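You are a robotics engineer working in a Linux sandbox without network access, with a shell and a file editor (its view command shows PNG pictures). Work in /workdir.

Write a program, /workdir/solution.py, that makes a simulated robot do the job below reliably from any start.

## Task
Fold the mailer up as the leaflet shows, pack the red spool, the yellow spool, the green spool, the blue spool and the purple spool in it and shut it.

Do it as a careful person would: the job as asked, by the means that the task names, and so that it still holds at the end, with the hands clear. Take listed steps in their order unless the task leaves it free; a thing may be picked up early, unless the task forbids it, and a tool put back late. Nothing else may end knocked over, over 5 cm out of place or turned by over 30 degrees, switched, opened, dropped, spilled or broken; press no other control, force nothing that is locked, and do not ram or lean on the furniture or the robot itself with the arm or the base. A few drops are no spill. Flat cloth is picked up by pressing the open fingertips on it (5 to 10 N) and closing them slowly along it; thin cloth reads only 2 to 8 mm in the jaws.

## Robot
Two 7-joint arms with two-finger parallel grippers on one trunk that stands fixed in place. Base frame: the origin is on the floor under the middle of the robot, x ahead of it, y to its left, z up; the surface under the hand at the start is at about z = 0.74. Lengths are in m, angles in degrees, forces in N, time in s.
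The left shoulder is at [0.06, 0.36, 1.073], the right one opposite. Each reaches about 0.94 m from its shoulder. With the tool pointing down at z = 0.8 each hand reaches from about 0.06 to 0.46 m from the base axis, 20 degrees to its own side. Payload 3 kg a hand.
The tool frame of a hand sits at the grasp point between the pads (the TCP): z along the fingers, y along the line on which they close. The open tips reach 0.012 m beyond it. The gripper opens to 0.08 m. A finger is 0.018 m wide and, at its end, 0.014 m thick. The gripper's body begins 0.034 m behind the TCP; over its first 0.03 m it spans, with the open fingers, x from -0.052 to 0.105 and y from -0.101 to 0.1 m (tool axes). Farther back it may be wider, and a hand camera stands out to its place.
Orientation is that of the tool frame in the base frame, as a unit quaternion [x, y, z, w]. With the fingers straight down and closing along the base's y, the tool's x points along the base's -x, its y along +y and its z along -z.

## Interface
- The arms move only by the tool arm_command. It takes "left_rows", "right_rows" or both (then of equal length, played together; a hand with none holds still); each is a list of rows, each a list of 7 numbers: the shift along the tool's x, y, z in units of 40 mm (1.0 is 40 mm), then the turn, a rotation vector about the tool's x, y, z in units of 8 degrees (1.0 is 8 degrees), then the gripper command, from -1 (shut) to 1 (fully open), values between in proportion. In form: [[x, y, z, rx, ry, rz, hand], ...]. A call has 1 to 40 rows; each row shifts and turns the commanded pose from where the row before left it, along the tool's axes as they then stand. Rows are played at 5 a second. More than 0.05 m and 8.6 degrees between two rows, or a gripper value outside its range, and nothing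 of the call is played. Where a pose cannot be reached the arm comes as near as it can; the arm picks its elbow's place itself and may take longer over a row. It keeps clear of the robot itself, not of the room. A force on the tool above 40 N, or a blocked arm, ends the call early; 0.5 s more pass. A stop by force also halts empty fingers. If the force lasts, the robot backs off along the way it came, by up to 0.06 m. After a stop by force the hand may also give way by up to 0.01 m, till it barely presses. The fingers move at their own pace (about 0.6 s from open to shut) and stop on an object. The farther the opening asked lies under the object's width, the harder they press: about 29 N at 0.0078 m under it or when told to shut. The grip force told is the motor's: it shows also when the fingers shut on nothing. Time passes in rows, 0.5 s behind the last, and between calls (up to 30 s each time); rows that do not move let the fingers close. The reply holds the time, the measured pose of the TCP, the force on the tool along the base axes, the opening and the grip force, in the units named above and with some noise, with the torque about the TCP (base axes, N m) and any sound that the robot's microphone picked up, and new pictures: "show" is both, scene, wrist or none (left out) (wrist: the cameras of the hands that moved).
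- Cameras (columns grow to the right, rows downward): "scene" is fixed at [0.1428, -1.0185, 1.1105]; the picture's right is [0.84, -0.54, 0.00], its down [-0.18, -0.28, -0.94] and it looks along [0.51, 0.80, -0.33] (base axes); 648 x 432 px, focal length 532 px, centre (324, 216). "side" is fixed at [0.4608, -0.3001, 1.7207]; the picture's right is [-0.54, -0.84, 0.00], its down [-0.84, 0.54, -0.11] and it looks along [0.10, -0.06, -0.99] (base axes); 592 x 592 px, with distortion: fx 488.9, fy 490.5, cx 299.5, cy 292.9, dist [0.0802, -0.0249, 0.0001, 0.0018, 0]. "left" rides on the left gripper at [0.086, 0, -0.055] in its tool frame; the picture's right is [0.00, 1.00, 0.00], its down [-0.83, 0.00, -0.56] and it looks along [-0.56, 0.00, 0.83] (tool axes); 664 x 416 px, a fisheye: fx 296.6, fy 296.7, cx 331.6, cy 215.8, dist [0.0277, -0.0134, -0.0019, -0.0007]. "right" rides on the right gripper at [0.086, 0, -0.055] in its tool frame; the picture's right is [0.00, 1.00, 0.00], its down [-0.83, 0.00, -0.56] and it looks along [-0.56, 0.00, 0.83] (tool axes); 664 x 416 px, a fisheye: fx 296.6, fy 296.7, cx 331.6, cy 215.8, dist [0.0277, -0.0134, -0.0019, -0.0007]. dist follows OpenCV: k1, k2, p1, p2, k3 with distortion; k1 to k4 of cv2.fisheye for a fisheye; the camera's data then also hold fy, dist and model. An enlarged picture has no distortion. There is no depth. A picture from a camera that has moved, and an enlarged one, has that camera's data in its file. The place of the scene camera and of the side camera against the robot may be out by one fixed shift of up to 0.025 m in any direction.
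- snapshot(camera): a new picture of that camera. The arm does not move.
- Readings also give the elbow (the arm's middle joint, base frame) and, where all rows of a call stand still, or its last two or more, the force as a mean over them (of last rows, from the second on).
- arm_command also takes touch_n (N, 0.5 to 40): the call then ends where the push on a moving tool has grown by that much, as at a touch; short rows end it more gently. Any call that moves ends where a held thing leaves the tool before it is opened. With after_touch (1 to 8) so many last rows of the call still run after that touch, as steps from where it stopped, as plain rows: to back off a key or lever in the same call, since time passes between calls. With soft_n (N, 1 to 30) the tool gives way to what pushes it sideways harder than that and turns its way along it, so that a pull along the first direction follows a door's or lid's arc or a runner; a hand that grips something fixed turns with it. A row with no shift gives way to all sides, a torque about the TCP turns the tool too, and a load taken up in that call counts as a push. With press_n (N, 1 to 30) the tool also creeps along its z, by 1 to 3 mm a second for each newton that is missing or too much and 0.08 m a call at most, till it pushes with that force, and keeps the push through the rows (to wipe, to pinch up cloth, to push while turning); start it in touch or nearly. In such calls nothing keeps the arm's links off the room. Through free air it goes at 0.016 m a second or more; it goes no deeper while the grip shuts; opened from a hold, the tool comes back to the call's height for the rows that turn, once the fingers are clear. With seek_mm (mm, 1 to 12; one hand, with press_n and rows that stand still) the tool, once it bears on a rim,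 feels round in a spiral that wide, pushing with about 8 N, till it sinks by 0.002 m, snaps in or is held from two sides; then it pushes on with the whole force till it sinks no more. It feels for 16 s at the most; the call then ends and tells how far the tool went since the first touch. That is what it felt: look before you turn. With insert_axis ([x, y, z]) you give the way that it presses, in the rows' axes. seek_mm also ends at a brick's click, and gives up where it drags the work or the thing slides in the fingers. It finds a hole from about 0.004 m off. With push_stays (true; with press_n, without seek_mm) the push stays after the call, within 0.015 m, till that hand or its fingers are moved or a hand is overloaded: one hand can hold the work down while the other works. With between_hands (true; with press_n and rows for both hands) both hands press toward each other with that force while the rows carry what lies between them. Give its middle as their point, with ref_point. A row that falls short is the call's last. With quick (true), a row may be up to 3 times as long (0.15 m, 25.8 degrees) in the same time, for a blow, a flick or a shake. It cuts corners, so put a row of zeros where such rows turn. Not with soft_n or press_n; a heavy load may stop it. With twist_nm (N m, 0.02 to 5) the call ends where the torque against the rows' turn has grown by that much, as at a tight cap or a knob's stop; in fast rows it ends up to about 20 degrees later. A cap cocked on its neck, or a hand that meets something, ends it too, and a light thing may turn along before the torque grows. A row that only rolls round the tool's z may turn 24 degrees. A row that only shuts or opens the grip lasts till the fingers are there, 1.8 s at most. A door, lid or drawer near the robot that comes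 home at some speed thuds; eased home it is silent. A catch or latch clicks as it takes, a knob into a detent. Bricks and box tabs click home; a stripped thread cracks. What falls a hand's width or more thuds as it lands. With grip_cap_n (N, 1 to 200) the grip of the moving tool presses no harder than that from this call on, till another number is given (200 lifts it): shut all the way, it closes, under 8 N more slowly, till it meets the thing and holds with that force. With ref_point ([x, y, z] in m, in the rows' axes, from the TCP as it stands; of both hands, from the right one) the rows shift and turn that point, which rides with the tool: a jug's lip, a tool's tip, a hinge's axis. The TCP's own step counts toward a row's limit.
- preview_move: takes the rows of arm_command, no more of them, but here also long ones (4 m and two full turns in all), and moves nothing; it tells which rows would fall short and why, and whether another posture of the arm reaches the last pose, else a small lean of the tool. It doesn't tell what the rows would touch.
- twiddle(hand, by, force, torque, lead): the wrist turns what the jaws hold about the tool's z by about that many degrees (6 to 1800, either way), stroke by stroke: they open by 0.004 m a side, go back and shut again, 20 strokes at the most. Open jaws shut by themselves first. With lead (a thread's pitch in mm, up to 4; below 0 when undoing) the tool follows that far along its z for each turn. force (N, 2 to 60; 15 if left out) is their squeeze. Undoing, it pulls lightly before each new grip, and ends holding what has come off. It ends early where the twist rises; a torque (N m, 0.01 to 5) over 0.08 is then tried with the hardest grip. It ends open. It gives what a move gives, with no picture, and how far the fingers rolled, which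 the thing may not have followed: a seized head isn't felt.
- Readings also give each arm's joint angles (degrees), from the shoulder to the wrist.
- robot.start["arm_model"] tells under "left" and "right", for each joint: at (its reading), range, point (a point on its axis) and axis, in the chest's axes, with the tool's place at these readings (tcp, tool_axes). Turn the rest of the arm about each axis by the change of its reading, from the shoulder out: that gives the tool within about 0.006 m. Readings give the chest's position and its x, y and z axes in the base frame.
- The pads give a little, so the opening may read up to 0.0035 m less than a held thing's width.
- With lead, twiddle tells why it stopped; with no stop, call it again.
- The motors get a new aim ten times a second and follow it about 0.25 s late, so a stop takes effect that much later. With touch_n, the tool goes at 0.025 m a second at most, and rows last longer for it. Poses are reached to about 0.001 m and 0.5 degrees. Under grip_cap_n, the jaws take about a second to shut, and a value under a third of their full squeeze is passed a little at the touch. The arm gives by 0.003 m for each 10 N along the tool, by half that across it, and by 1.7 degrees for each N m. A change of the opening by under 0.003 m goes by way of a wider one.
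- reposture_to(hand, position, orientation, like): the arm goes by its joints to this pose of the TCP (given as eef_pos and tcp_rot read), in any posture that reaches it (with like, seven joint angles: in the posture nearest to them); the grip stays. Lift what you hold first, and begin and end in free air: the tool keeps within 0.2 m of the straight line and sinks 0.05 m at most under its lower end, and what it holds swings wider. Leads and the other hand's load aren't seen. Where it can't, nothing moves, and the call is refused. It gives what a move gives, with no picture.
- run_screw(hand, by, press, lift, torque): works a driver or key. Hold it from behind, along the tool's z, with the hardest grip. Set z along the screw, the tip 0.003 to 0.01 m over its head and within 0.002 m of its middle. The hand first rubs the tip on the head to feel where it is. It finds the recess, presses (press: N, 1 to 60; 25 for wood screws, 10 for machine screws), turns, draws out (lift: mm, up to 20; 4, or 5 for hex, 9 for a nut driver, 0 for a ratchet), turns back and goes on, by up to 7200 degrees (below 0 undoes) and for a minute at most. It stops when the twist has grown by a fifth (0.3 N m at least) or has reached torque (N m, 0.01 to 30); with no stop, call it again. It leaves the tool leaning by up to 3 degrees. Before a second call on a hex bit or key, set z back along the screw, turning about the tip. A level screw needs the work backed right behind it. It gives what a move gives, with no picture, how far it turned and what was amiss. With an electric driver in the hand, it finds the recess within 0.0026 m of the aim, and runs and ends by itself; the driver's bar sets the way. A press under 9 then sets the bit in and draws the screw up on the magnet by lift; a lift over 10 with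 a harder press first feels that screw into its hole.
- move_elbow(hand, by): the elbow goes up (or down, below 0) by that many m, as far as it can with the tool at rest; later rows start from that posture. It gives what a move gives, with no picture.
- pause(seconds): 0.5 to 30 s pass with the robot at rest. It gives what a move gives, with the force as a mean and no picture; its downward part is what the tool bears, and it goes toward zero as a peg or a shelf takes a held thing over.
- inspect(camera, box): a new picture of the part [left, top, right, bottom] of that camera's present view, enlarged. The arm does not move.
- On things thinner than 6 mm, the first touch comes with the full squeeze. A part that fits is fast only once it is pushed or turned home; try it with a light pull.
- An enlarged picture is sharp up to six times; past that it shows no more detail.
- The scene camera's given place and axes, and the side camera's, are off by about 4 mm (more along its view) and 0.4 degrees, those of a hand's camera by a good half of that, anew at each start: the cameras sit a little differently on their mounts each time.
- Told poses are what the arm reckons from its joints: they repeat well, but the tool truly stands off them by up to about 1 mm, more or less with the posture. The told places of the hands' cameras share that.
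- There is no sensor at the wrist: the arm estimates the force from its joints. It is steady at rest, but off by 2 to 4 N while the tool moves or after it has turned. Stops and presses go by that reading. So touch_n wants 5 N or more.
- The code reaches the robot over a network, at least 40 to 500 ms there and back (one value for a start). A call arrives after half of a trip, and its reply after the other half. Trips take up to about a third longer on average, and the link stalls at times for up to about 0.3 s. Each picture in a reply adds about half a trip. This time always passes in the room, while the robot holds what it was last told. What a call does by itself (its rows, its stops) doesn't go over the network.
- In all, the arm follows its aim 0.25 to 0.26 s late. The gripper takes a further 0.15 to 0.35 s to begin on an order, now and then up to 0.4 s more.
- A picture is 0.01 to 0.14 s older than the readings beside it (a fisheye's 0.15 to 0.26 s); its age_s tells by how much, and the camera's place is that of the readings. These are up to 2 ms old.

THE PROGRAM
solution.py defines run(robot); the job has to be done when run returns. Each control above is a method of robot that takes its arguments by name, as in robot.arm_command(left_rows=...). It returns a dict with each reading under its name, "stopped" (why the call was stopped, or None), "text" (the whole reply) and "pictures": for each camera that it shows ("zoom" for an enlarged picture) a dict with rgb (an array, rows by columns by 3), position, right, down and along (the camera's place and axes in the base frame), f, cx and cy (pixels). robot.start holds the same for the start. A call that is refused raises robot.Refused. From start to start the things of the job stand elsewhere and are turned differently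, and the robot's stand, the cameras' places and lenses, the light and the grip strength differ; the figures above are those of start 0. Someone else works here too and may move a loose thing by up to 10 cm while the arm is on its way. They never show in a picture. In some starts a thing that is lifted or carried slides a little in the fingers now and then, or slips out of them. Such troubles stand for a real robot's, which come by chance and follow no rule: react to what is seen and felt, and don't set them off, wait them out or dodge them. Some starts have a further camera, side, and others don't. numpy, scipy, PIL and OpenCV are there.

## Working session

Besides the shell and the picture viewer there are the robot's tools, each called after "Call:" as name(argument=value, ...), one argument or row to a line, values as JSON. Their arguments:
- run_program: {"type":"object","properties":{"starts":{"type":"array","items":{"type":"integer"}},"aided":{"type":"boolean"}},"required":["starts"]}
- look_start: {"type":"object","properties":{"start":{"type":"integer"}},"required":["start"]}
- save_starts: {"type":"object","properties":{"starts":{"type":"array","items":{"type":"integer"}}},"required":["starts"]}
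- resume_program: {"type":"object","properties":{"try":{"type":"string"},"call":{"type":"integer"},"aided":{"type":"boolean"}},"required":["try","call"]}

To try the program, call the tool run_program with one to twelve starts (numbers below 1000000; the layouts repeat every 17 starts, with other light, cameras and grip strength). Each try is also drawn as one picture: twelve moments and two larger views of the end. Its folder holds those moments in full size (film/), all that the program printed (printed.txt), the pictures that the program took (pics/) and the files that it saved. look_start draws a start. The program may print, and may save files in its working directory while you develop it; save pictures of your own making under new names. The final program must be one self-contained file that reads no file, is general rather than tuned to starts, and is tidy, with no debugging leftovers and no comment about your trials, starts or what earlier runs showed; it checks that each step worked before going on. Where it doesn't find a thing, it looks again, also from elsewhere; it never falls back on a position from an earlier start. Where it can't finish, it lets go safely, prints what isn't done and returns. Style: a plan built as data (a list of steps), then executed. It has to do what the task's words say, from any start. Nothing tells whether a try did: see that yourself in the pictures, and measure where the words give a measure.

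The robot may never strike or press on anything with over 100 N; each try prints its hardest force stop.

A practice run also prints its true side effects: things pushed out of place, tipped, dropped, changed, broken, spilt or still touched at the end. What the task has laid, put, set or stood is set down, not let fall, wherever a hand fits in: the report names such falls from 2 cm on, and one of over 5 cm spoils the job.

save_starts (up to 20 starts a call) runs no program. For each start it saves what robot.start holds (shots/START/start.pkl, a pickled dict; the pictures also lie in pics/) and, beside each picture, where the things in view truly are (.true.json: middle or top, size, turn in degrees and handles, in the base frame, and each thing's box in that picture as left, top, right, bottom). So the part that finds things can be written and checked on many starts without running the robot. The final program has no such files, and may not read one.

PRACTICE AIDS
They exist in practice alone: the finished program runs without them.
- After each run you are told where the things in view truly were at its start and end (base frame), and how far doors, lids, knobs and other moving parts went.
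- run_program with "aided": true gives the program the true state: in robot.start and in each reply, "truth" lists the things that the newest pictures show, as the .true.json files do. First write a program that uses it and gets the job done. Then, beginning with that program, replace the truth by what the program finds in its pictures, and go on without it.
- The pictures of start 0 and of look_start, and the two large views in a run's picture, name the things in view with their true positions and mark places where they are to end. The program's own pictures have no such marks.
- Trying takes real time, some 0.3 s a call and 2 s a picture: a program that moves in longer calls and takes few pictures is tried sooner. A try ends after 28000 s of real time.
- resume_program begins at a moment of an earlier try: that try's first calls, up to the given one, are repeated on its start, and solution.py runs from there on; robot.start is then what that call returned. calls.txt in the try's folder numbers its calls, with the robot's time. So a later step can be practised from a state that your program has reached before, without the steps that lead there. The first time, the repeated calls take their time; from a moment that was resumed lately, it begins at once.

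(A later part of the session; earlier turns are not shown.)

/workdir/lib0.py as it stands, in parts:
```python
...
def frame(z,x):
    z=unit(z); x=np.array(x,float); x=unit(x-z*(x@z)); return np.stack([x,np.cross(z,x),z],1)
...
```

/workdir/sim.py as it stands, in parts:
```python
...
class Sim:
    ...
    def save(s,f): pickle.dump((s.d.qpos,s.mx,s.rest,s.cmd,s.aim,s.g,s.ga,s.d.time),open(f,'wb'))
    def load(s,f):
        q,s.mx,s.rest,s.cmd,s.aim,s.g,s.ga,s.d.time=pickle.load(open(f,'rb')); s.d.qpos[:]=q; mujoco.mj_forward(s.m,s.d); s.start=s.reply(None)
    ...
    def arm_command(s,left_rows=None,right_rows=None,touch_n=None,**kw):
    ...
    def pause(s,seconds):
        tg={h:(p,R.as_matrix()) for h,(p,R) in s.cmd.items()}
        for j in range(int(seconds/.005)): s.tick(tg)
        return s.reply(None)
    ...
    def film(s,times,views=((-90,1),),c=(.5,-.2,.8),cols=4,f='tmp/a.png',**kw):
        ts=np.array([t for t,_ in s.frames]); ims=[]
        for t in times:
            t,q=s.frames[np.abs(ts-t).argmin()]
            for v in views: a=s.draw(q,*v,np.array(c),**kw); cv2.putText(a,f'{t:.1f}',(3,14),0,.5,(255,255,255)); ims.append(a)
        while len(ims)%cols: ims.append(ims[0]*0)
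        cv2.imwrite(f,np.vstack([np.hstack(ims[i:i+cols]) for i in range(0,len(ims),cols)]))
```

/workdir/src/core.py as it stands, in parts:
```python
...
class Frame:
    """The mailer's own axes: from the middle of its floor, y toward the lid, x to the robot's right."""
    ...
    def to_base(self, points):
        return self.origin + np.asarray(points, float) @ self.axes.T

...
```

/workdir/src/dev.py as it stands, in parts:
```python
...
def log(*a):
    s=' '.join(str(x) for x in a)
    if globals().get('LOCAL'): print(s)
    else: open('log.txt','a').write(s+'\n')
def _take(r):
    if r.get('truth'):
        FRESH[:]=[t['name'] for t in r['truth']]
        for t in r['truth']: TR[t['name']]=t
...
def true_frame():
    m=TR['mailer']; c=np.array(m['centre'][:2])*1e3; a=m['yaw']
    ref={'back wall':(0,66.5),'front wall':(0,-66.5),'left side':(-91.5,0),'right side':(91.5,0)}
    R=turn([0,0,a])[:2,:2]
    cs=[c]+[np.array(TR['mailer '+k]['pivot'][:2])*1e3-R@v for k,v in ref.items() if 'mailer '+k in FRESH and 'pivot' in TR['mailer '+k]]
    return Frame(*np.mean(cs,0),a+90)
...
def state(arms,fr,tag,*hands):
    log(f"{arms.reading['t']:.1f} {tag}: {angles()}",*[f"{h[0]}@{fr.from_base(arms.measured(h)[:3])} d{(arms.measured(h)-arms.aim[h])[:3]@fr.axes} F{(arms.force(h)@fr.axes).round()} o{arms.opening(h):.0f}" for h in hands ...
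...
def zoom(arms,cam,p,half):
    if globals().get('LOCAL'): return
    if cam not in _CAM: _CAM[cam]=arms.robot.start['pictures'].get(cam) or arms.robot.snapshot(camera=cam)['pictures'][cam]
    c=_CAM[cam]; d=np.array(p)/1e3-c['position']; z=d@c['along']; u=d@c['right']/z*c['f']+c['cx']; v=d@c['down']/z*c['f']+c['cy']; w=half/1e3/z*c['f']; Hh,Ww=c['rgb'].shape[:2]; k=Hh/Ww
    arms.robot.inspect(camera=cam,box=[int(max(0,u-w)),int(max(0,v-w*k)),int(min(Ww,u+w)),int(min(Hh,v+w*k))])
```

View /workdir/tmp/a.png

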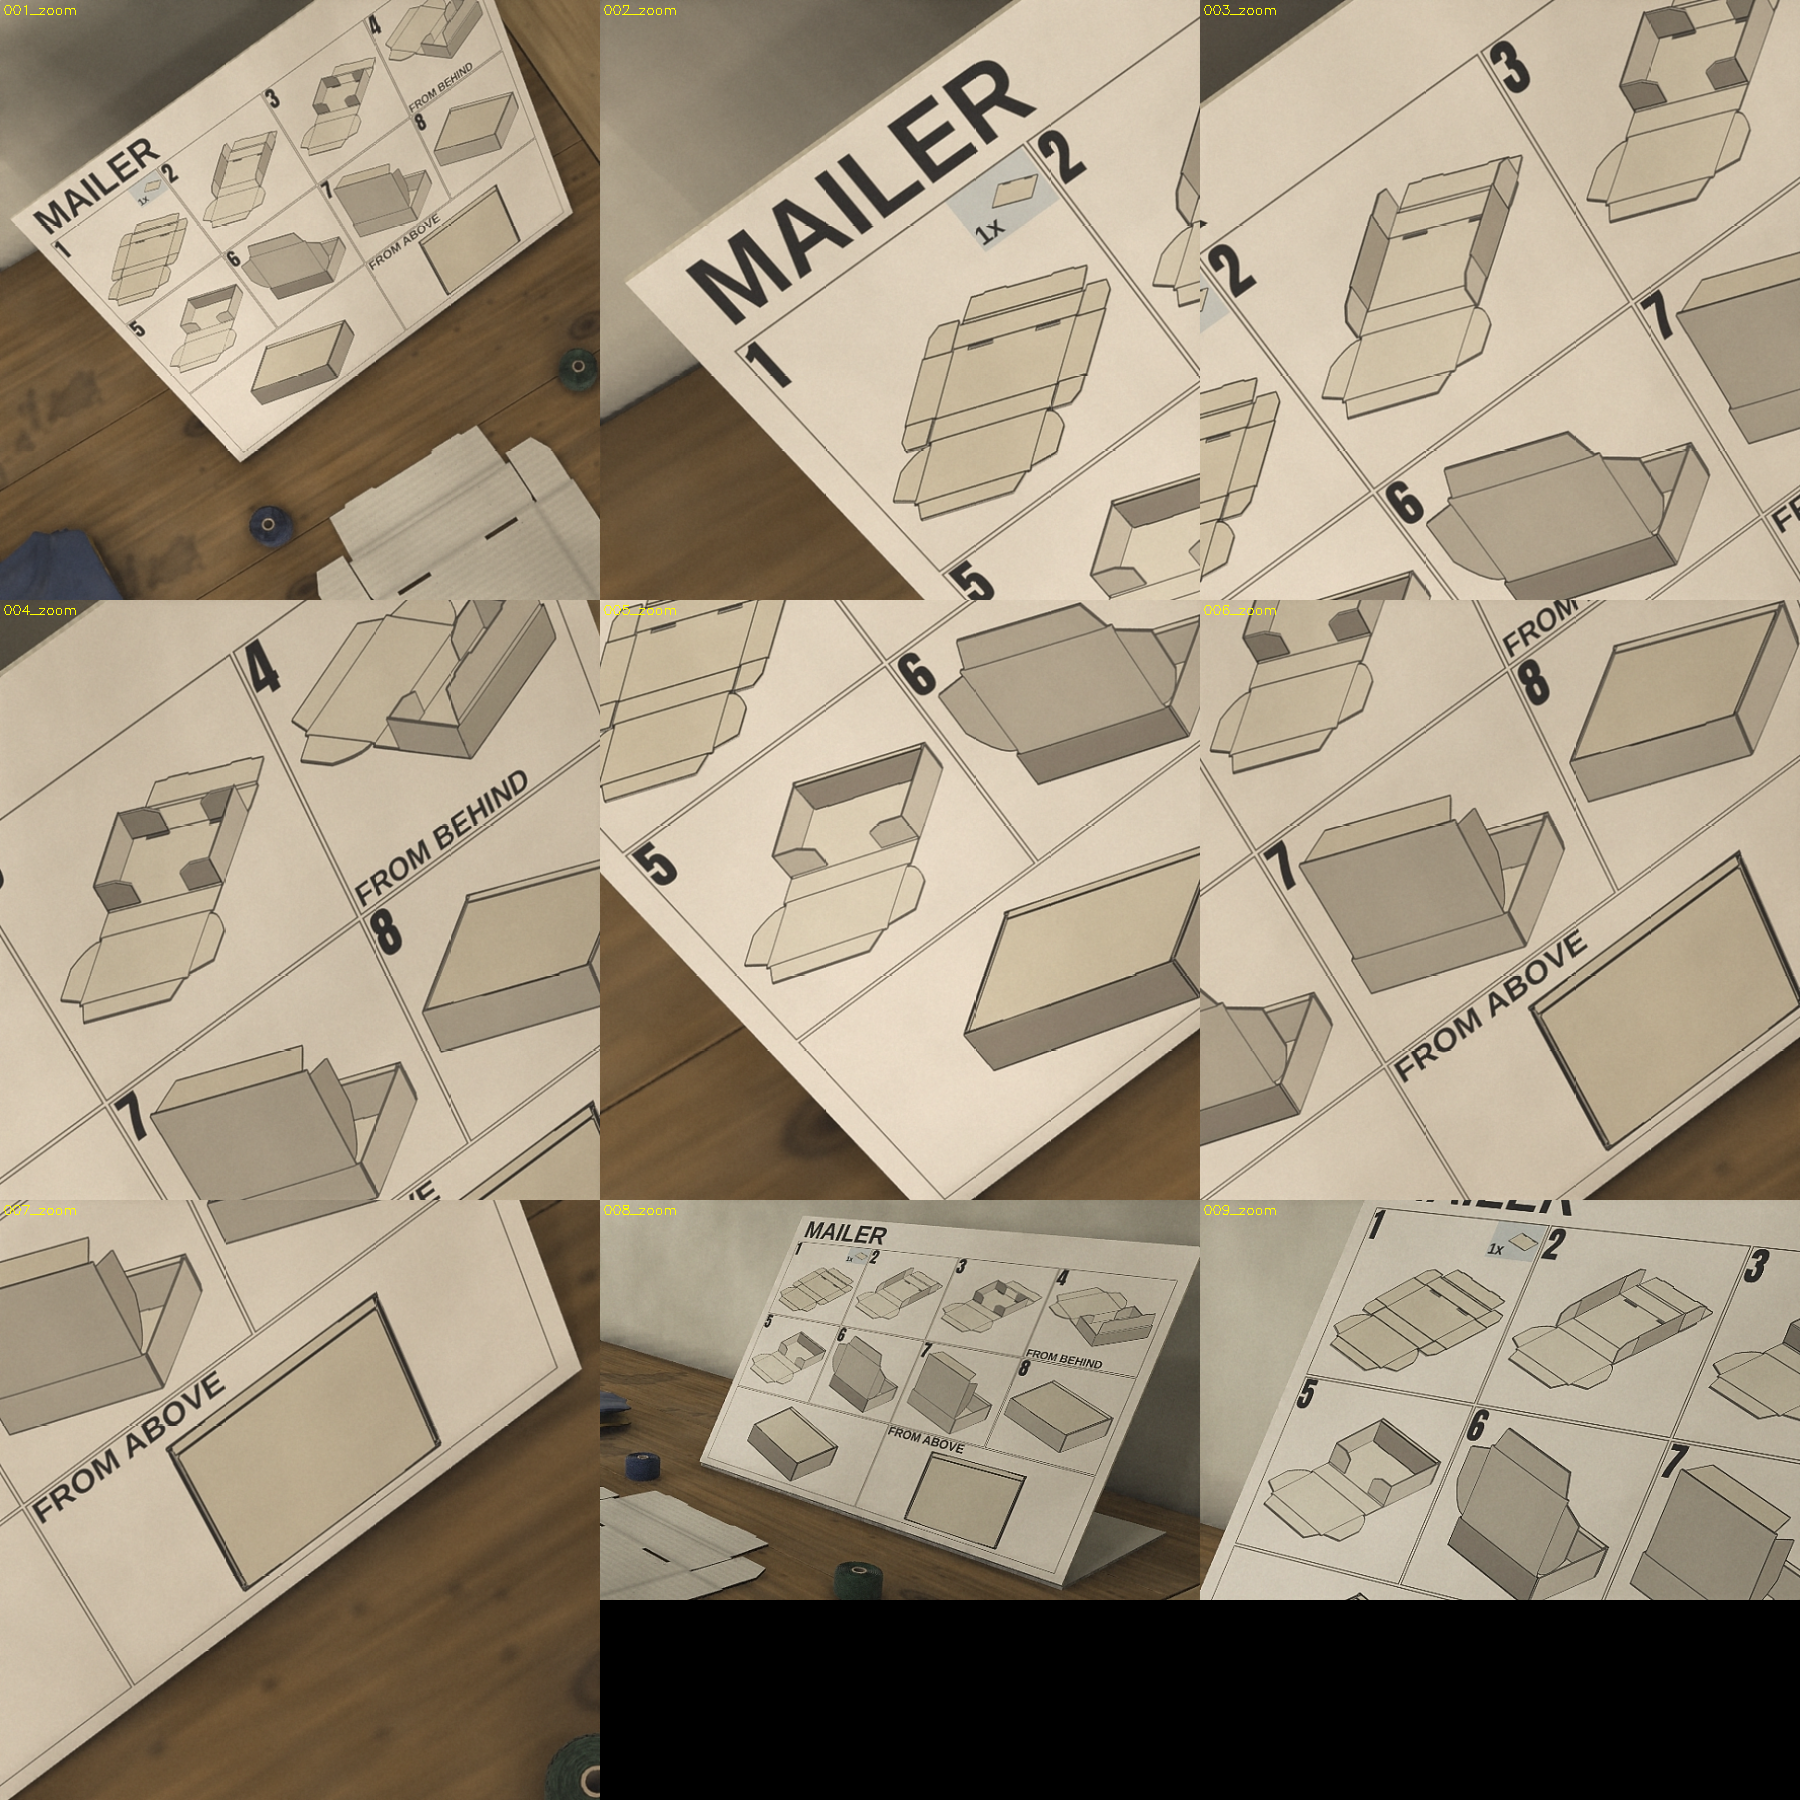

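```bash
cd /workdir && cat > tab.py <<'E'
import json,glob,numpy as np,pickle
exec(open('src/core.py').read())
def truth(n):
    T={}
    for f in glob.glob(f'shots/{n}/pics/*.true.json'):
        d=json.load(open(f))
        for t in (d if isinstance(d,list) else d['things']): T[t['name']]=t
    return T
if __name__=='__main__':
  np.set_printoptions(precision=0,suppress=True)
  for n in range(17):
    T=truth(n); m=T['mailer']; fr=Frame(m['centre'][0]*1e3,m['centre'][1]*1e3,m['yaw']+90)
    L=fr.to_base([-146,48,0]); c=fr.to_base([0,53,0]); s=pickle.load(open(f'shots/{n}/start.pkl','rb'))
    print(n,fr.pose,'mid',c[:2],'Ld',int(np.hypot(L[0]-60,L[1]-360)),*[k[0]+str(np.array(T[k+' spool']['centre'][:2])*1e3) for k in('red','yellow','green','blue','purple') if k+' spool' in T],'side' in s['pictures'],[k for k in T if 'mailer' not in k and 'spool' not in k])
E
python3 tab.py; cat geo.py
```

```text
0 [ 587. -308.  180.] mid [ 534. -308.] Ld 708 r[ 438. -545.] y[ 402. -618.] g[ 740. -508.] b[ 769. -170.] p[ 532. -100.] True []
1 [ 451. -361.  -29.] mid [ 497. -387.] Ld 796 r[ 606. -561.] y[ 467. -573.] g[ 375. -566.] b[ 711. -266.] p[ 515. -152.] True ['folded blue t-shirt']
2 [ 544. -447.  -33.] mid [ 588. -476.] Ld 932 r[ 377. -587.] y[ 449. -624.] g[ 522. -638.] b[ 675. -292.] p[ 587. -195.] True ['folded blue t-shirt', 'folded yellow t-shirt']
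3 [ 465. -346.  -16.] mid [ 516. -361.] Ld 759 r[ 540. -533.] y[ 314. -585.] g[ 464. -546.] b[ 618. -138.] p[ 477. -128.] True []
4 [ 587. -380.    3.] mid [ 640. -377.] Ld 819 r[ 352. -516.] y[ 621. -616.] g[ 451. -551.] b[522. -64.] p[ 444. -237.] True ['folded blue t-shirt']
5 [ 584. -377.   35.] mid [ 627. -347.] Ld 760 r[ 468. -554.] y[ 396. -531.] g[ 587. -588.] b[ 612. -154.] p[ 476. -188.] True ['folded blue t-shirt', 'folded yellow t-shirt']
6 [ 490. -440.    1.] mid [ 543. -439.] Ld 807 r[ 494. -636.] y[ 640. -627.] g[ 374. -618.] b[ 555. -247.] p[ 635. -197.] True ['folded blue t-shirt', 'folded yellow t-shirt']
7 [ 529. -430.    9.] mid [ 581. -422.] Ld 806 r[ 423. -673.] y[ 356. -597.] g[ 678. -599.] b[ 481. -254.] p[ 610. -153.] True ['folded blue t-shirt', 'folded yellow t-shirt']
8 [ 534. -403.    5.] mid [ 587. -398.] Ld 797 r[ 391. -581.] y[ 681. -585.] g[ 595. -618.] b[ 577. -198.] p[498. -95.] True ['folded blue t-shirt', 'folded yellow t-shirt']
9 [ 538. -371.   21.] mid [ 587. -352.] Ld 744 r[ 544. -568.] y[ 657. -544.] g[ 420. -554.] b[ 515. -116.] p[619. -74.] True []
10 [ 647. -359.  -27.] mid [ 694. -383.] Ld 925 r[ 789. -521.] y[ 515. -538.] g[ 712. -536.] b[ 776. -133.] p[632. -46.] True []
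11 [ 593. -320.   22.] mid [ 642. -300.] Ld 742 r[ 451. -486.] y[ 518. -505.] g[ 643. -509.] b[ 473. -162.] p[ 595. -114.] True ['dobby lag']
12 [ 453. -404.    2.] mid [ 506. -402.] Ld 754 r[ 384. -607.] y[ 451. -630.] g[ 568. -577.] b[ 529. -220.] p[ 624. -222.] True ['folded blue t-shirt', 'folded yellow t-shirt']
13 [ 638. -323.   19.] mid [ 688. -306.] Ld 782 r[ 615. -530.] y[ 461. -483.] g[ 737. -511.] b[ 524. -137.] p[690. -71.] True ['dobby lag']
14 [ 518. -468.   32.] mid [ 563. -440.] Ld 798 r[ 350. -667.] y[ 599. -631.] g[ 665. -657.] b[ 525. -258.] p[ 599. -190.] True []
15 [ 524. -366.   -4.] mid [ 577. -370.] Ld 783 r[ 421. -538.] y[ 639. -544.] g[ 516. -542.] b[607. -81.] p[ 536. -123.] True []
16 [ 546. -307.  159.] mid [ 497. -288.] Ld 712 r[ 652. -541.] y[ 749. -528.] g[ 534. -510.] b[590. -87.] p[ 785. -151.] True []
import pickle,json,glob,numpy as np,collections,cv2
A=collections.defaultdict(list)
for s in range(17):
    T={}
    for f in glob.glob(f'shots/{s}/pics/*.true.json'):
        for t in json.load(open(f))['things']: T[t['name']]=t
    m=T['mailer'];a=np.radians(m['yaw']);R=np.array([[np.cos(a),-np.sin(a),0],[np.sin(a),np.cos(a),0],[0,0,1]]);c=np.array(m['centre']);c[2]=.74
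    for k,v in T.items():
        if 'pivot' in v:
            A[k].append(np.r_[R.T@(v['pivot']-c),R.T@(v['centre']-c),R.T@v['axis']/1000,R.T@(v['handles'][0]-c) if 'handles' in v else [0,0,0]])
np.set_printoptions(precision=1,suppress=True,linewidth=200)
for k,v in sorted(A.items()): print(k,len(v),np.mean(v,0)*1000)
for s in (3,):
    for t in json.load(open(f'shots/{s}/pics/000_side.true.json'))['things']:
        if 'shut_open' in t: print(t['name'],t['shut_open'])
im=cv2.imread('runs/002_start0/pics/015_zoom.png');c=json.load(open('runs/002_start0/pics/015_zoom.json'))
a=np.radians(90.4);S=3.5
u,v=np.meshgrid(np.arange(-160,160,1/S),np.arange(290,-190,-1/S))
P=np.stack([.587+(u*np.cos(a)-v*np.sin(a))/1e3,-.308+(u*np.sin(a)+v*np.cos(a))/1e3,u*0+.743],-1)-c['position']
z=P@c['along'];x=P@c['right']/z*c['f']+c['cx'];y=P@c['down']/z*c['f']+c['cy']
o=cv2.remap(im,x.astype('f'),y.astype('f'),cv2.INTER_CUBIC)
cv2.imwrite('tmp/a.png',o)
```

```bash
cd /workdir && cat > ortho_all.py <<'E'
from tab import *
ims=[]
for n in range(17):
    s=pickle.load(open(f'shots/{n}/start.pkl','rb')); c=s['pictures']['side']
    S=3.0
    y,x=np.meshgrid(np.arange(250,-800,-S),np.arange(1050,120,-S))
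    P=np.stack([x/1e3,y/1e3,x*0+.741],-1)-c['position']
    Q=P@np.array([c['right'],c['down'],c['along']]).T
    K=np.array([[c['f'],0,c['cx']],[0,c.get('fy',c['f']),c['cy']],[0,0,1]])
    uv=cv2.projectPoints(Q.reshape(-1,3),np.zeros(3),np.zeros(3),K,np.array(c.get('dist',[0]*5),float))[0].reshape(*x.shape,2).astype('f')
    o=cv2.remap(np.ascontiguousarray(c['rgb'][...,::-1]),uv[...,0],uv[...,1],cv2.INTER_LINEAR)
    for X in range(200,1001,100): cv2.line(o,(0,int((1050-X)/S)),(o.shape[1] if X%200==0 else 10,int((1050-X)/S)),(0,160,160),1); cv2.putText(o,str(X),(0,int((1050-X)/S)),0,.35,(0,255,255))
    for Y in (0,-200,-400,-600): cv2.line(o,(int((250-Y)/S),0),(int((250-Y)/S),999),(0,160,160),1)
    cv2.putText(o,str(n),(300,20),0,.7,(0,255,255),2); ims.append(o)
while len(ims)%5: ims.append(ims[0]*0)
cv2.imwrite('tmp/a.png',np.vstack([np.hstack(ims[i:i+5]) for i in range(0,len(ims),5)]))
E
python3 ortho_all.py
```

```text
(no output)
```

View /workdir/tmp/a.png

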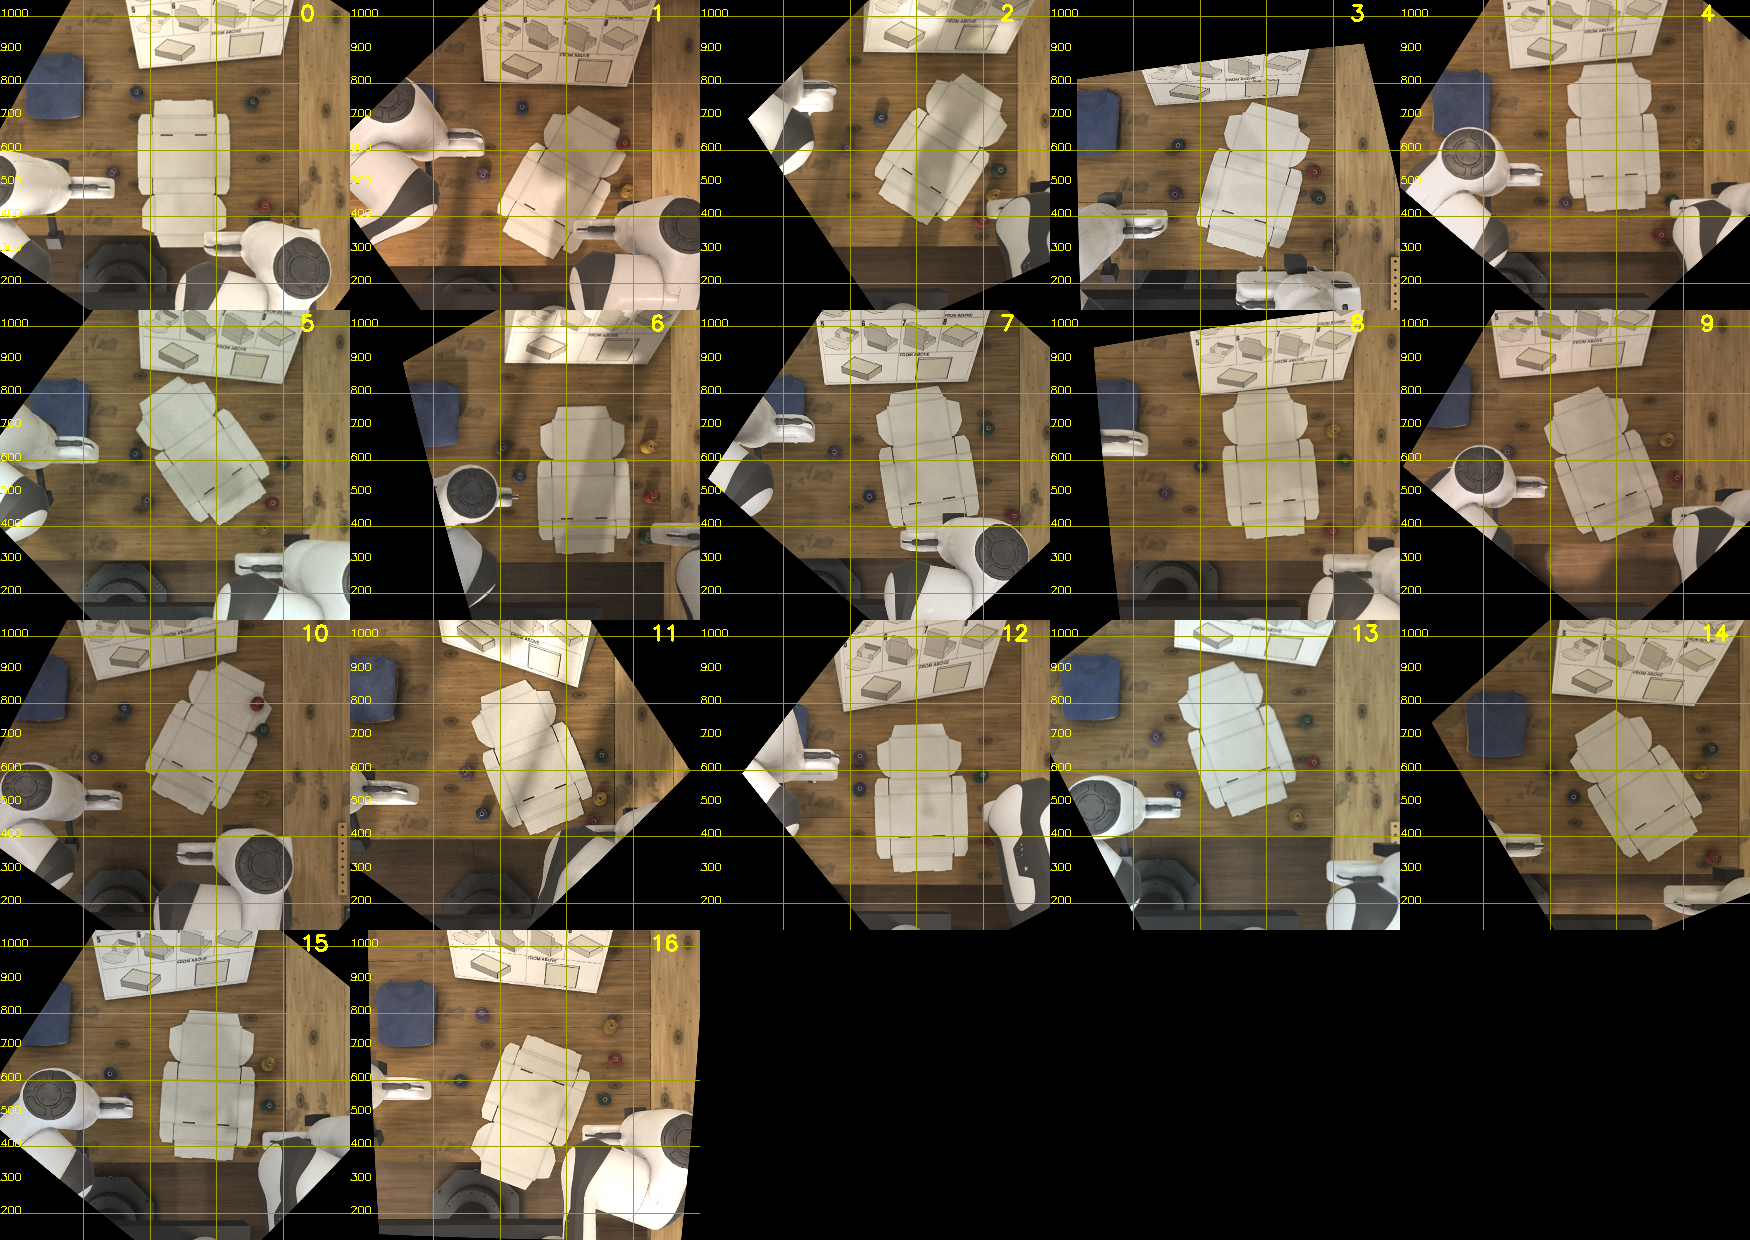

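```bash
cd /workdir
cat > src/core.py <<'E'
import numpy as np
import cv2
from scipy.spatial.transform import Rotation

# Lengths are in mm and angles in degrees. Heights are told from the table.
HANDS = ("left", "right")
OTHER = {"left": "right", "right": "left"}
SIDE = {"left": -1, "right": 1}
TABLE_Z = 740.0
TIP = 12.0            # the fingertips stand this far beyond the TCP
FINGER_HALF = 9.0     # half a finger's width
FINGER = 14.5         # a finger's thickness at its end
FAST, EASY, SLOW = 40.0, 12.0, 4.5    # mm a row
UP = np.array([0.0, 0.0, 1.0])


class Trouble(Exception):
    """A step could not be done."""


def cos(a):
    return np.cos(np.radians(a))


def sin(a):
    return np.sin(np.radians(a))


def wrap(a):
    return (a + 180) % 360 - 180


def turn(vector):
    return Rotation.from_rotvec(vector, degrees=True).as_matrix()


def tool_axes(yaw, lean):
    """Fingers down, turned by yaw from 'camera toward the robot', the wrist leaning along lean."""
    return turn([-lean[1], lean[0], 0]) @ turn([0, 0, yaw]) @ np.diag([-1.0, 1.0, -1.0])


def aim(tip, yaw=0.0, lean=(0.0, 0.0), opening=0.0, pace=FAST):
    """An aim for a hand: the point between its fingertips, its yaw, lean and opening, and the pace."""
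    return np.array([*tip, yaw, *lean, opening, pace], float)


def changed(a, z=None, opening=None, pace=None):
    a = a.copy()
    for index, value in ((2, z), (6, opening), (7, pace)):
        if value is not None:
            a[index] = value
    return a


def tcp_of(a):
    axes = tool_axes(a[3], a[4:6])
    return a[:3] - TIP * axes[:, 2], axes


class Arms:
    """Turns lists of aims into rows, and keeps the newest readings."""

    def __init__(self, robot):
        self.robot = robot
        self.reading = dict(robot.start)
        self.aim = {hand: aim([0, 0, 0], 55 * SIDE[hand], opening=self.opening(hand)) for hand in HANDS}
        self.trim(*HANDS)

    def note(self, reply):
        self.reading.update(reply)
        return reply

    def opening(self, hand):
        return 1000 * self.reading[hand + "_opening"]

    def force(self, hand):
        return np.array(self.reading[hand + "_wrist_force"])

    def measured(self, hand):
        """Where the hand is, as an aim."""
        axes = Rotation.from_quat(self.reading[hand + "_tcp_rot"]).as_matrix()
        back = -axes[:, 2]
        flat = np.hypot(*back[:2])
        lean = back[:2] / max(flat, 1e-9) * np.degrees(np.arctan2(flat, back[2]))
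        x = turn([lean[1], -lean[0], 0]) @ axes[:, 0]
        near = self.aim[hand][3]
        yaw = near + wrap(np.degrees(np.arctan2(-x[1], -x[0])) - near)
        tip = 1000 * np.array(self.reading[hand + "_eef_pos"]) + TIP * axes[:, 2] - TABLE_Z * UP
        return aim(tip, yaw, lean, self.aim[hand][6])

    def trim(self, *hands):
        """In free air: take the measured pose as the commanded one, which cancels drift."""
        for hand in hands:
            self.aim[hand] = self.measured(hand)

    def move(self, paths, **options):
        """Play {hand: [aim, ...]} together. Returns why it was stopped, or None."""
        tracks = {hand: [self.aim[hand]] for hand in paths}
        for i in range(max(map(len, paths.values()))):
            goals = {hand: path[min(i, len(path) - 1)] for hand, path in paths.items()}
            count = max(self.row_count(tracks[hand][-1], goals[hand]) for hand in paths)
            for hand in paths:
                tracks[hand] += list(np.linspace(tracks[hand][-1], goals[hand], count + 1)[1:])
        for first in range(0, len(tracks[hand]) - 1, 40):
            parts = {hand: track[first:first + 41] for hand, track in tracks.items()}
            rows = {hand + "_rows": self.rows(part) for hand, part in parts.items()}
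            stopped = self.note(self.robot.arm_command(**rows, **options))["stopped"]
            if stopped:
                self.trim(*parts)
                return stopped
            for hand, part in parts.items():
                self.aim[hand] = changed(part[-1], pace=FAST)
        return None

    @staticmethod
    def row_count(a, b):
        return max(1, int(np.ceil(max(np.linalg.norm(b[:3] - a[:3]) / b[7], np.linalg.norm(b[3:6] - a[3:6]) / 7.6))))

    @staticmethod
    def rows(track):
        rows = []
        for a, b in zip(track, track[1:]):
            (p, axes), (q, next_axes) = tcp_of(a), tcp_of(b)
            twist = Rotation.from_matrix(axes.T @ next_axes).as_rotvec(degrees=True)
            rows.append([float(v) for v in (*axes.T @ (q - p) / 40, *twist / 8, np.clip(b[6] / 40 - 1, -1, 1))])
        return rows

    def wait(self, seconds):
        self.note(self.robot.pause(seconds=seconds))


class Frame:
    """The mailer's own axes: from the middle of its floor, y toward the lid, x to the right."""

    def __init__(self, x, y, heading):
        self.pose = np.array([x, y, heading], float)
        self.heading = heading
        self.origin = np.array([x, y, 0.0])
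        self.axes = turn([0, 0, heading - 90])

    def to_base(self, points):
        return self.origin + np.asarray(points, float) @ self.axes.T

    def from_base(self, points):
        return (points - self.origin) @ self.axes

    def aim(self, point, yaw, lean=(0, 0), opening=0.0, pace=FAST, contact=(0, 0)):
        """Aim that puts the fingertip's point contact (told for the upright hand) at point.

        The hand's camera stands toward the mailer's front at yaw 0, and to its right at yaw 90.
        """
        lean = self.axes[:2, :2] @ lean
        offset = turn([-lean[1], lean[0], 0]) @ self.axes @ [*contact, 0]
        return aim(self.to_base(point) - offset, self.heading + yaw, lean, opening, pace)
E
python3 - <<'E'
s=open('/workdir/src/dev.py').read()
s=s.replace("d=np.array(p)/1e3-c['position']","d=(np.array(p)+TABLE_Z*UP)/1e3-c['position']")
open('/workdir/src/dev.py','w').write(s)
E
cat > mk <<'E'
#!/bin/sh
cd /workdir; cat src/core.py $(ls src/lib.py 2>/dev/null) src/dev.py $1 > solution.py; python3 -c "exec(open('solution.py').read())"
E
chmod +x mk
cat > e8.py <<'E'
def run(robot):
    A=Arms(robot); _take(robot.start); fr=true_frame()
    g=lambda f,h,gap,z,pace=FAST:f.aim((SIDE[h]*(145.5+gap),0,z),90*SIDE[h],opening=70,pace=pace)
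    A.move({'right':[changed(A.aim['right'],z=50),g(fr,'right',5,50),g(fr,'right',5,8)],'left':[A.aim['left'],g(fr,'left',5,50),g(fr,'left',5,8)]}); state(A,fr,'hover',*HANDS); A.trim(*HANDS)
    A.move({h:[g(fr,h,5,.7,SLOW),g(fr,h,-2,.7,3)] for h in HANDS}); state(A,fr,'sq',*HANDS)
    to=Frame(470,-200,0); mid=Frame(*(fr.pose+to.pose)/2)
    for a,b in((fr,mid),(mid,to)):
        A.move({h:[g(Frame(*p),h,-2,.7) for p in np.linspace(a.pose,b.pose,11)[1:]] for h in HANDS}); state(A,b,'carry',*HANDS)
    A.move({h:[g(to,h,6,.7,SLOW),g(to,h,6,50)] for h in HANDS}); state(A,to,'rel',*HANDS)
    fr=true_frame(); log(fr.pose)
    def hold(h,x,y):
        s=SIDE[h]; at=lambda z,p:fr.aim((x,y,z),90*s,lean=(12*s,0),pace=p,contact=(6*s,0))
        A.move({h:[changed(A.aim[h],z=50),at(50,FAST),at(10,20),at(-5,SLOW)]}); state(A,fr,'hold',h)
    def stroke(tag,h,hinge,n,L,yaw,reach,top,dl,z0=-.3,o=0,roll=0):
        hinge=np.array(hinge,float); n=np.array(n,float); fr=true_frame()
        at=lambda r,z,p=SLOW:fr.aim((*(hinge+n*r),z),yaw,lean=n*roll,contact=-n*reach,opening=o,pace=p)
        A.move({h:[at(L+7,50,FAST),at(L+7,6,FAST)]}); A.trim(h)
        A.move({h:[at(L+4,z0),at(L-dl,z0),at(L-dl,z0)]+[at((L-dl)*cos(a),z0+(L-dl)*sin(a)) for a in np.arange(5,top+1,5)]}); state(A,fr,tag,h)
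        zoom(A,'scene',A.measured(h)[:3],70)
        A.move({h:[at((L+4)*cos(a),(L-dl)*sin(a)+3,EASY) for a in (top*.66,top*.33,0)]+[at(L+7,50,FAST)]}); state(A,fr,' rel')
    hold('left',-40,0); stroke('A side','right',(91.5,0),(1,0),45,90,9,50,6)
    hold('left',-60,185); stroke('B wing','right',(87,185),(1,0),37.3,0,-30,50,3.5,o=60,roll=4,z0=.7)
    A.move({'left':[changed(A.aim['left'],z=50),fr.aim((-150,185,50),-90)]})
    hold('right',60,185); stroke('A wing','left',(-87,185),(-1,0),37.3,-90,9,50,4.5)
    hold('right',50,0); stroke('C side','left',(-91.5,0),(-1,0),45,0,14.5,50,3.5)
E
./mk e8.py
```

```text
(no output)
```

Call:
resume_program(
  try="008_start9",
  call=8,
  aided=true,
)

```text
start 9: the program ran to its end; ended at 87 s after 27 calls; force stops 1, the hardest at 40 N; side effects: sample box is still touched; picture: runs/014_start9/film.png
truly, at the start (base frame, m): mailer middle [0.538, -0.371, 0.741], turned -69.0 degrees; red spool middle [0.544, -0.568, 0.751], turned -3.0 degrees; mailer inside top [0.539, -0.371, 0.743], turned -69.0 degrees; yellow spool middle [0.657, -0.544, 0.751], turned -110.0 degrees; green spool middle [0.42, -0.554, 0.751], turned 93.0 degrees; blue spool middle [0.515, -0.116, 0.751], turned 23.0 degrees; purple spool middle [0.619, -0.074, 0.751], turned -94.0 degrees; mailer right front ear middle [0.492, -0.51, 0.741], turned to -0.0 degrees (shut 90.0, open 0.0); mailer inner wall middle [0.406, -0.421, 0.741], turned to 0.0 degrees (shut 90.0, open 0.0); mailer wall top middle [0.43, -0.412, 0.741], turned to -0.0 degrees (shut 90.0, open 0.0); mailer left back ear middle [0.581, -0.233, 0.741], turned to 0.0 degrees (shut 90.0, open 0.0); mailer left side middle [0.497, -0.264, 0.741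], turned to 0.0 degrees (shut 90.0, open 0.0); mailer front wall middle [0.454, -0.403, 0.741], turned to -0.0 degrees (shut 90.0, open 0.0); mailer right side middle [0.578, -0.478, 0.741], turned to 0.0 degrees (shut 90.0, open 0.0); mailer left lid wing middle [0.666, -0.212, 0.741], turned to 0.0 degrees (shut 90.0, open 0.0); mailer left front ear middle [0.412, -0.297, 0.741], turned to -0.0 degrees (shut 90.0, open 0.0)
truly, at the end (base frame, m): mailer middle [0.474, -0.194, 0.741], turned -91.0 degrees; red spool middle [0.544, -0.568, 0.751], turned -3.0 degrees; mailer inside top [0.476, -0.194, 0.743], turned -91.0 degrees; yellow spool middle [0.657, -0.544, 0.751], turned -110.0 degrees; green spool middle [0.42, -0.554, 0.751], turned 93.0 degrees; blue spool middle [0.45, 0.081, 0.751], turned 23.0 degrees; purple spool middle [0.559, 0.08, 0.751], turned -94.0 degrees; mailer right side middle [0.473, -0.308, 0.742], turned to 0.4 degrees (shut 90.0, open 0.0); mailer left side middle [0.476, -0.081, 0.748], turned to 17.7 degrees (shut 90.0, open 0.0); mailer front wall middle [0.385, -0.193, 0.742], turned to 0.1 degrees (shut 90.0, open 0.0); mailer back wall middle [0.564, -0.195, 0.741], turned to 0.1 degrees (shut 90.0, open 0.0); mailer right back ear middle [0.561, -0.309, 0.742], turned to 0.1 degrees (shut 90.0, open 0.0); mailer right front ear middle [0.381, -0.306, 0.742], turned to 0.1 degrees (shut 90.0, open 0.0); mailer left back ear middle [0.565, -0.082, 0.748], turned to 0.1 degrees (shut 90.0, open 0.0); mailer left front ear middle [0.384, -0.08, 0.748], turned to 0.1 degrees (shut 90.0, open 0.0); mailer wall top middle [0.359, -0.192, 0.742], turned to -0.0 degrees (shut 90.0, open 0.0)
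truly, parts that move: mailer right front ear turns from 90 (shut) to 0 (open) degrees: -0 at the start, -0 to 0.1 on the way, 0.1 at the end; mailer inner wall turns from 90 (shut) to 0 (open) degrees: 0 at the start, 0 to 0 on the way, -0 at the end; mailer wall top turns from 90 (shut) to 0 (open) degrees: -0 at the start, -0 to -0 on the way, -0 at the end; mailer left back ear turns from 90 (shut) to 0 (open) degrees: 0 at the start, 0 to 0.1 on the way, 0.1 at the end; mailer left side turns from 90 (shut) to 0 (open) degrees: 0 at the start, 0 to 42.6 on the way, 17.7 at the end; mailer front wall turns from 90 (shut) to 0 (open) degrees: -0 at the start, -0 to 0.1 on the way, 0.1 at the end; mailer right side turns from 90 (shut) to 0 (open) degrees: 0 at the start, -0.1 to 0.4 on the way, 0.4 at the end; mailer left lid wing turns from 90 (shut) to 0 (open) degrees: 0 at the start, 0 to 37.5 on the way, 12.6 at the end
```

```bash
cd /workdir && ./lg
```

```text
23.9 hover: |538,-371,1 y-69 t0 l@[-150.5 1.6 8 ] d[0 1.6 0 ] F[1 -2 2] o70 r@[150.3 -0.6 7.9] d[-0.2 -0.6 -0.1] F[4 1 -9] o70
25.7 sq: |538,-371,2 y-69 t0 l@[-145.1 -1.4 0.8] d[-1.6 -1.4 0.1] F[-5 -2 5] o70 r@[145.6 0.4 1.1] d[2.1 0.4 0.4] F[7 3 -8] o70
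28.5 carry: |503,-286,2 y-80 t0 l@[-144.8 -1.1 0.7] d[-1.3 -1.1 0 ] F[-4 -3 4] o70 r@[146.3 -1 0.9] d[2.8 -1 0.2] F[8 3 -7] o70
31.4 carry: |471,-200,2 y-90 t0 l@[-144.7 -0.9 0.7] d[-1.2 -0.9 0 ] F[-4 -2 3] o70 r@[146.5 -0.1 0.3] d[3 -0.1 -0.4] F[8 3 -3] o70
33.0 rel: |471,-200,2 y-90 t0 l@[-151.6 -1.2 50.3] d[-0.1 -1.2 0.3] F[0 -2 4] o70 r@[152.2 -0.7 48.1] d[0.7 -0.7 -1.9] F[3 1 -7] o70
[471 -199.8 0 ]
 STOP stopped in row 10 (left hand): the force on the tool passed its limit at 40 N (the readings are from after the stop); the commanded pose is now the measured one
35.5 hold: |471,-200,1 y-90 t0 l@[-33.9 -0.5 5.3] d[0 0 0] F[-0 -1 6] o14
40.9 A side: |473,-192,2 y-91 t0 r@[126.1 0.2 29.7] d[0.5 0.2 0.1] F[4 2 -6] o0
43.8 rel: |473,-193,1 y-91 t0
47.2 hold: |473,-193,2 y-91 t0 l@[-53.3 184.9 5.2] d[0.9 -0.1 8.9] F[-2 -7 20] o0
54.6 B wing: rlw=1 |473,-193,2 y-91 t0 r@[81.2 184.2 27.6] d[2.4 -0.8 -1.1] F[4 1 -3] o60
57.8 rel: rlw=1 |473,-193,2 y-91 t0
64.4 hold: rlw=1 |473,-193,2 y-91 t0 r@[54.7 185.9 4.3] d[0.5 0.9 8.1] F[3 -6 15] o0
70.3 A wing: llw=38 rlw=1 |475,-194,2 y-91 t0 l@[-122.4 187.1 25.6] d[-5.4 2.1 0.8] F[-11 -0 5] o0
72.9 rel: llw=13 rlw=1 |475,-194,2 y-91 t0
76.3 hold: llw=13 |474,-193,1 y-91 t0 r@[44.4 0.9 4.1] d[0.3 0.9 7.9] F[2 -4 23] o0
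83.8 C side: ls=43 |474,-194,1 y-91 t0 l@[-136.5 0.7 31.4] d[-3.8 0.7 -0.1] F[-9 -2 4] o0
86.4 rel: ls=18 |474,-194,1 y-91 t0
```

```bash
cd /workdir
cat > src/lib.py <<'E'


class Crease:
    """A crease that lies on the table: a point of it, the way out to the panel's edge, and how far that is."""

    def __init__(self, point, out, length):
        self.point, self.out, self.length = np.array(point, float), np.array(out, float), length

    def aim(self, frame, yaw, r, z, pace=SLOW, reach=FINGER_HALF, lean=0.0):
        return frame.aim((*self.point + r * self.out, z), yaw, lean * self.out, pace=pace, contact=-reach * self.out)


def hold(A, fr, hand, x, y, lean=12, yaw=90, over=60):
    s = SIDE[hand]
    at = lambda z, pace: fr.aim((x, y, z), yaw * s, lean=(lean * s, 0), pace=pace, contact=(FINGER_HALF * s, 0))
    A.move({hand: [changed(A.aim[hand], z=over), at(over, FAST), at(12, 25)]})
    A.move({hand: [at(-5, SLOW)]})


def lift_edge(A, fr, hand, crease, yaw, reach=FINGER_HALF, top=55, bite=4.5):
    L = crease.length
    at = lambda r, z, pace=SLOW: crease.aim(fr, yaw, r, z, pace, reach)
    A.move({hand: [changed(A.aim[hand], z=60), at(L + 6, 60, FAST), at(L + 6, 6, 30)]})
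    A.trim(hand)
    R = L - bite
    A.move({hand: [at(L + 4, -.3), at(R, -.3), at(R, -.3)] + [at(R * cos(a), R * sin(a) - .3) for a in np.arange(5, top + 1, 5)]})


def fold_over(A, fr, hand, crease, yaw, end, reach=FINGER_HALF, top=55):
    L = crease.length
    at = lambda r, z, pace=EASY: crease.aim(fr, yaw, r, z, pace, reach)
    path = [at((L + 5) * cos(a), max(2, L * sin(a) - 5)) for a in (top - 12, top - 28, 10)]
    path += [at((L - 2) * cos(a), max(2, L * sin(a) - 10)) for a in np.arange(20, 91, 10)]
    R = L - 10
    path += [at(R * cos(a) + 1.4 * sin(a), 1.4 + R * sin(a) - 1.4 * cos(a)) for a in np.linspace(90, end, int((end - 90) / 8) + 2)[1:]]
    A.move({hand: path})


def fold_ear(A, fr, hand, e):
    """e: -1 front, +1 back."""
    s = SIDE[hand]
    def at(x, y, z=12, o=70, pace=EASY):
        return fr.aim((s * (x + o / 2), e * y, z), 0, opening=o, pace=pace)
    A.move({hand: [changed(A.aim[hand], z=60), at(135, 100, 60, pace=FAST), at(135, 100, pace=25), at(85, 100), at(62, 85), at(58, 60), at(64, 35)]})
    state(A, fr, ' swept', hand)
    A.move({hand: [at(84, 30, o=12, pace=SLOW)]})
    state(A, fr, ' pinched', hand)
    A.move({hand: [at(54, 30, o=70, pace=SLOW)] * 3 + [at(54, 30, 65, pace=25)]})
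    state(A, fr, ' ear', hand)
E
cat > e9.py <<'E'
def run(robot):
    A=Arms(robot); _take(robot.start); fr=true_frame()
    for h in ('right','left'):
        s=SIDE[h]; c=Crease((91.5*s,0),(s,0),45)
        if h=='left': A.move({'left':[changed(A.aim['left'],z=60),fr.aim((-150,0,60),-90)]})
        hold(A,fr,OTHER[h],-s*50,0); fr=true_frame()
        lift_edge(A,fr,h,c,90*s); state(A,fr,'lift',h)
        fold_over(A,fr,h,c,90*s,142); state(A,fr,'over',*HANDS)
        A.wait(10 if h=='left' else 3); state(A,fr,'held',h)
        A.move({h:[c.aim(fr,90*s,35*cos(a),35*sin(a),EASY) for a in (120,100,80,50)]+[c.aim(fr,90*s,25,60,FAST)]}); state(A,fr,'rest',h)
    for h in ('left','right'):
        s=SIDE[h]
        if h=='right': A.move({'right':[changed(A.aim['right'],z=65),fr.aim((170,0,65),45)]})
        hold(A,fr,OTHER[h],-s*70,0,20); fr=true_frame()
        for e in (1,-1): fold_ear(A,fr,h,e)
E
cat > loc.py <<'E'
import sys,time,numpy as np
from sim import Sim
def go(load=None,save=None,**kw):
    S=Sim(o=(.47,-.2),**kw)
    if load: S.load('tmp/'+load+'.pk')
    G={'LOCAL':True}; exec(open('solution.py').read(),G); t=time.time(); G['run'](S); print('real',round(time.time()-t),'touch',S.touch,'fmax',round(S.fmax))
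    if save: S.save('tmp/'+save+'.pk')
    return S
E
./mk e9.py && python3 -c "
from loc import *
S=go(save='ears'); S.film(np.linspace(0,S.d.time,12),views=((-150,30),),c=(.47,-.2,.8))"
```

```text
14.2 lift:  |470,-199,1 y-90 t0 r@[123.7   0.   32.9] d[0. 0. 0.] F[0. 0. 0.] o-0
19.1 over:  |470,-199,1 y-90 t0 l@[-42.3   0.    4. ] d[-1.1  0.   7.1] F[-2.  0. 17.] o-0 r@[73.8  0.  24.1] d[0. 0. 0.] F[ 0.  0. -0.] o-0
22.1 held:  |470,-199,1 y-90 t0 r@[73.8  0.  24.1] d[-0.  0.  0.] F[-0.  0. -0.] o-0
24.3 rest:  |470,-199,1 y-90 t0 r@[125.5   0.   60. ] d[-0.  0.  0.] F[-0.  0.  0.] o-0
34.6 lift:  |470,-200,1 y-90 t0 l@[-123.7    0.    32.9] d[-0.  0.  0.] F[-0.  0.  0.] o-0
39.4 over:  |470,-200,1 y-90 t0 l@[-73.8   0.   24.1] d[-0.  0.  0.] F[-0.  0. -0.] o-0 r@[43.4  0.   4. ] d[1.1 0.  7.1] F[ 2.  0. 17.] o-0
49.4 held:  |470,-200,1 y-90 t0 l@[-73.8   0.   24.1] d[0. 0. 0.] F[ 0.  0. -0.] o-0
51.6 rest:  |470,-200,1 y-90 t0 l@[-125.5    0.    60. ] d[0. 0. 0.] F[0. 0. 0.] o-0
61.4  swept:  |470,-200,1 y-90 t0 l@[-99.  35.  12.] d[0. 0. 0.] F[ 0.  0. -0.] o70
62.6  pinched:  |470,-200,1 y-90 t0 l@[-90.  30.  12.] d[-0.  0.  0.] F[-0.  0. -0.] o12
64.5  ear:  |470,-200,1 y-90 t0 l@[-89.  30.  65.] d[ 0. -0.  0.] F[ 0. -0.  0.] o70
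69.4  swept:  |470,-200,1 y-90 t0 l@[-99. -35.  12.] d[ 0. -0.  0.] F[ 0. -0. -0.] o70
70.6  pinched:  |470,-200,1 y-90 t0 l@[-90. -30.  12.] d[-0. -0.  0.] F[-0. -0. -0.] o12
72.5  ear:  |470,-200,1 y-90 t0 l@[-89. -30.  65.] d[0. 0. 0.] F[0. 0. 0.] o70
85.5  swept:  |470,-200,1 y-90 t0 r@[99. 35. 12.] d[-0.  0.  0.] F[-0.  0. -0.] o70
86.8  pinched:  |470,-200,1 y-90 t0 r@[90. 30. 12.] d[0. 0. 0.] F[ 0.  0. -0.] o12
88.7  ear:  |470,-200,1 y-90 t0 r@[89. 30. 65.] d[-0. -0.  0.] F[-0. -0.  0.] o70
93.5  swept:  |470,-200,1 y-90 t0 r@[ 99. -35.  12.] d[-0. -0.  0.] F[-0. -0. -0.] o70
94.8  pinched:  |470,-200,1 y-90 t0 r@[ 90. -30.  12.] d[ 0. -0.  0.] F[ 0. -0. -0.] o12
96.6  ear:  |470,-200,1 y-90 t0 r@[ 89. -30.  65.] d[-0. -0.  0.] F[-0.  0.  0.] o70
real 23 touch {} fmax 27
```

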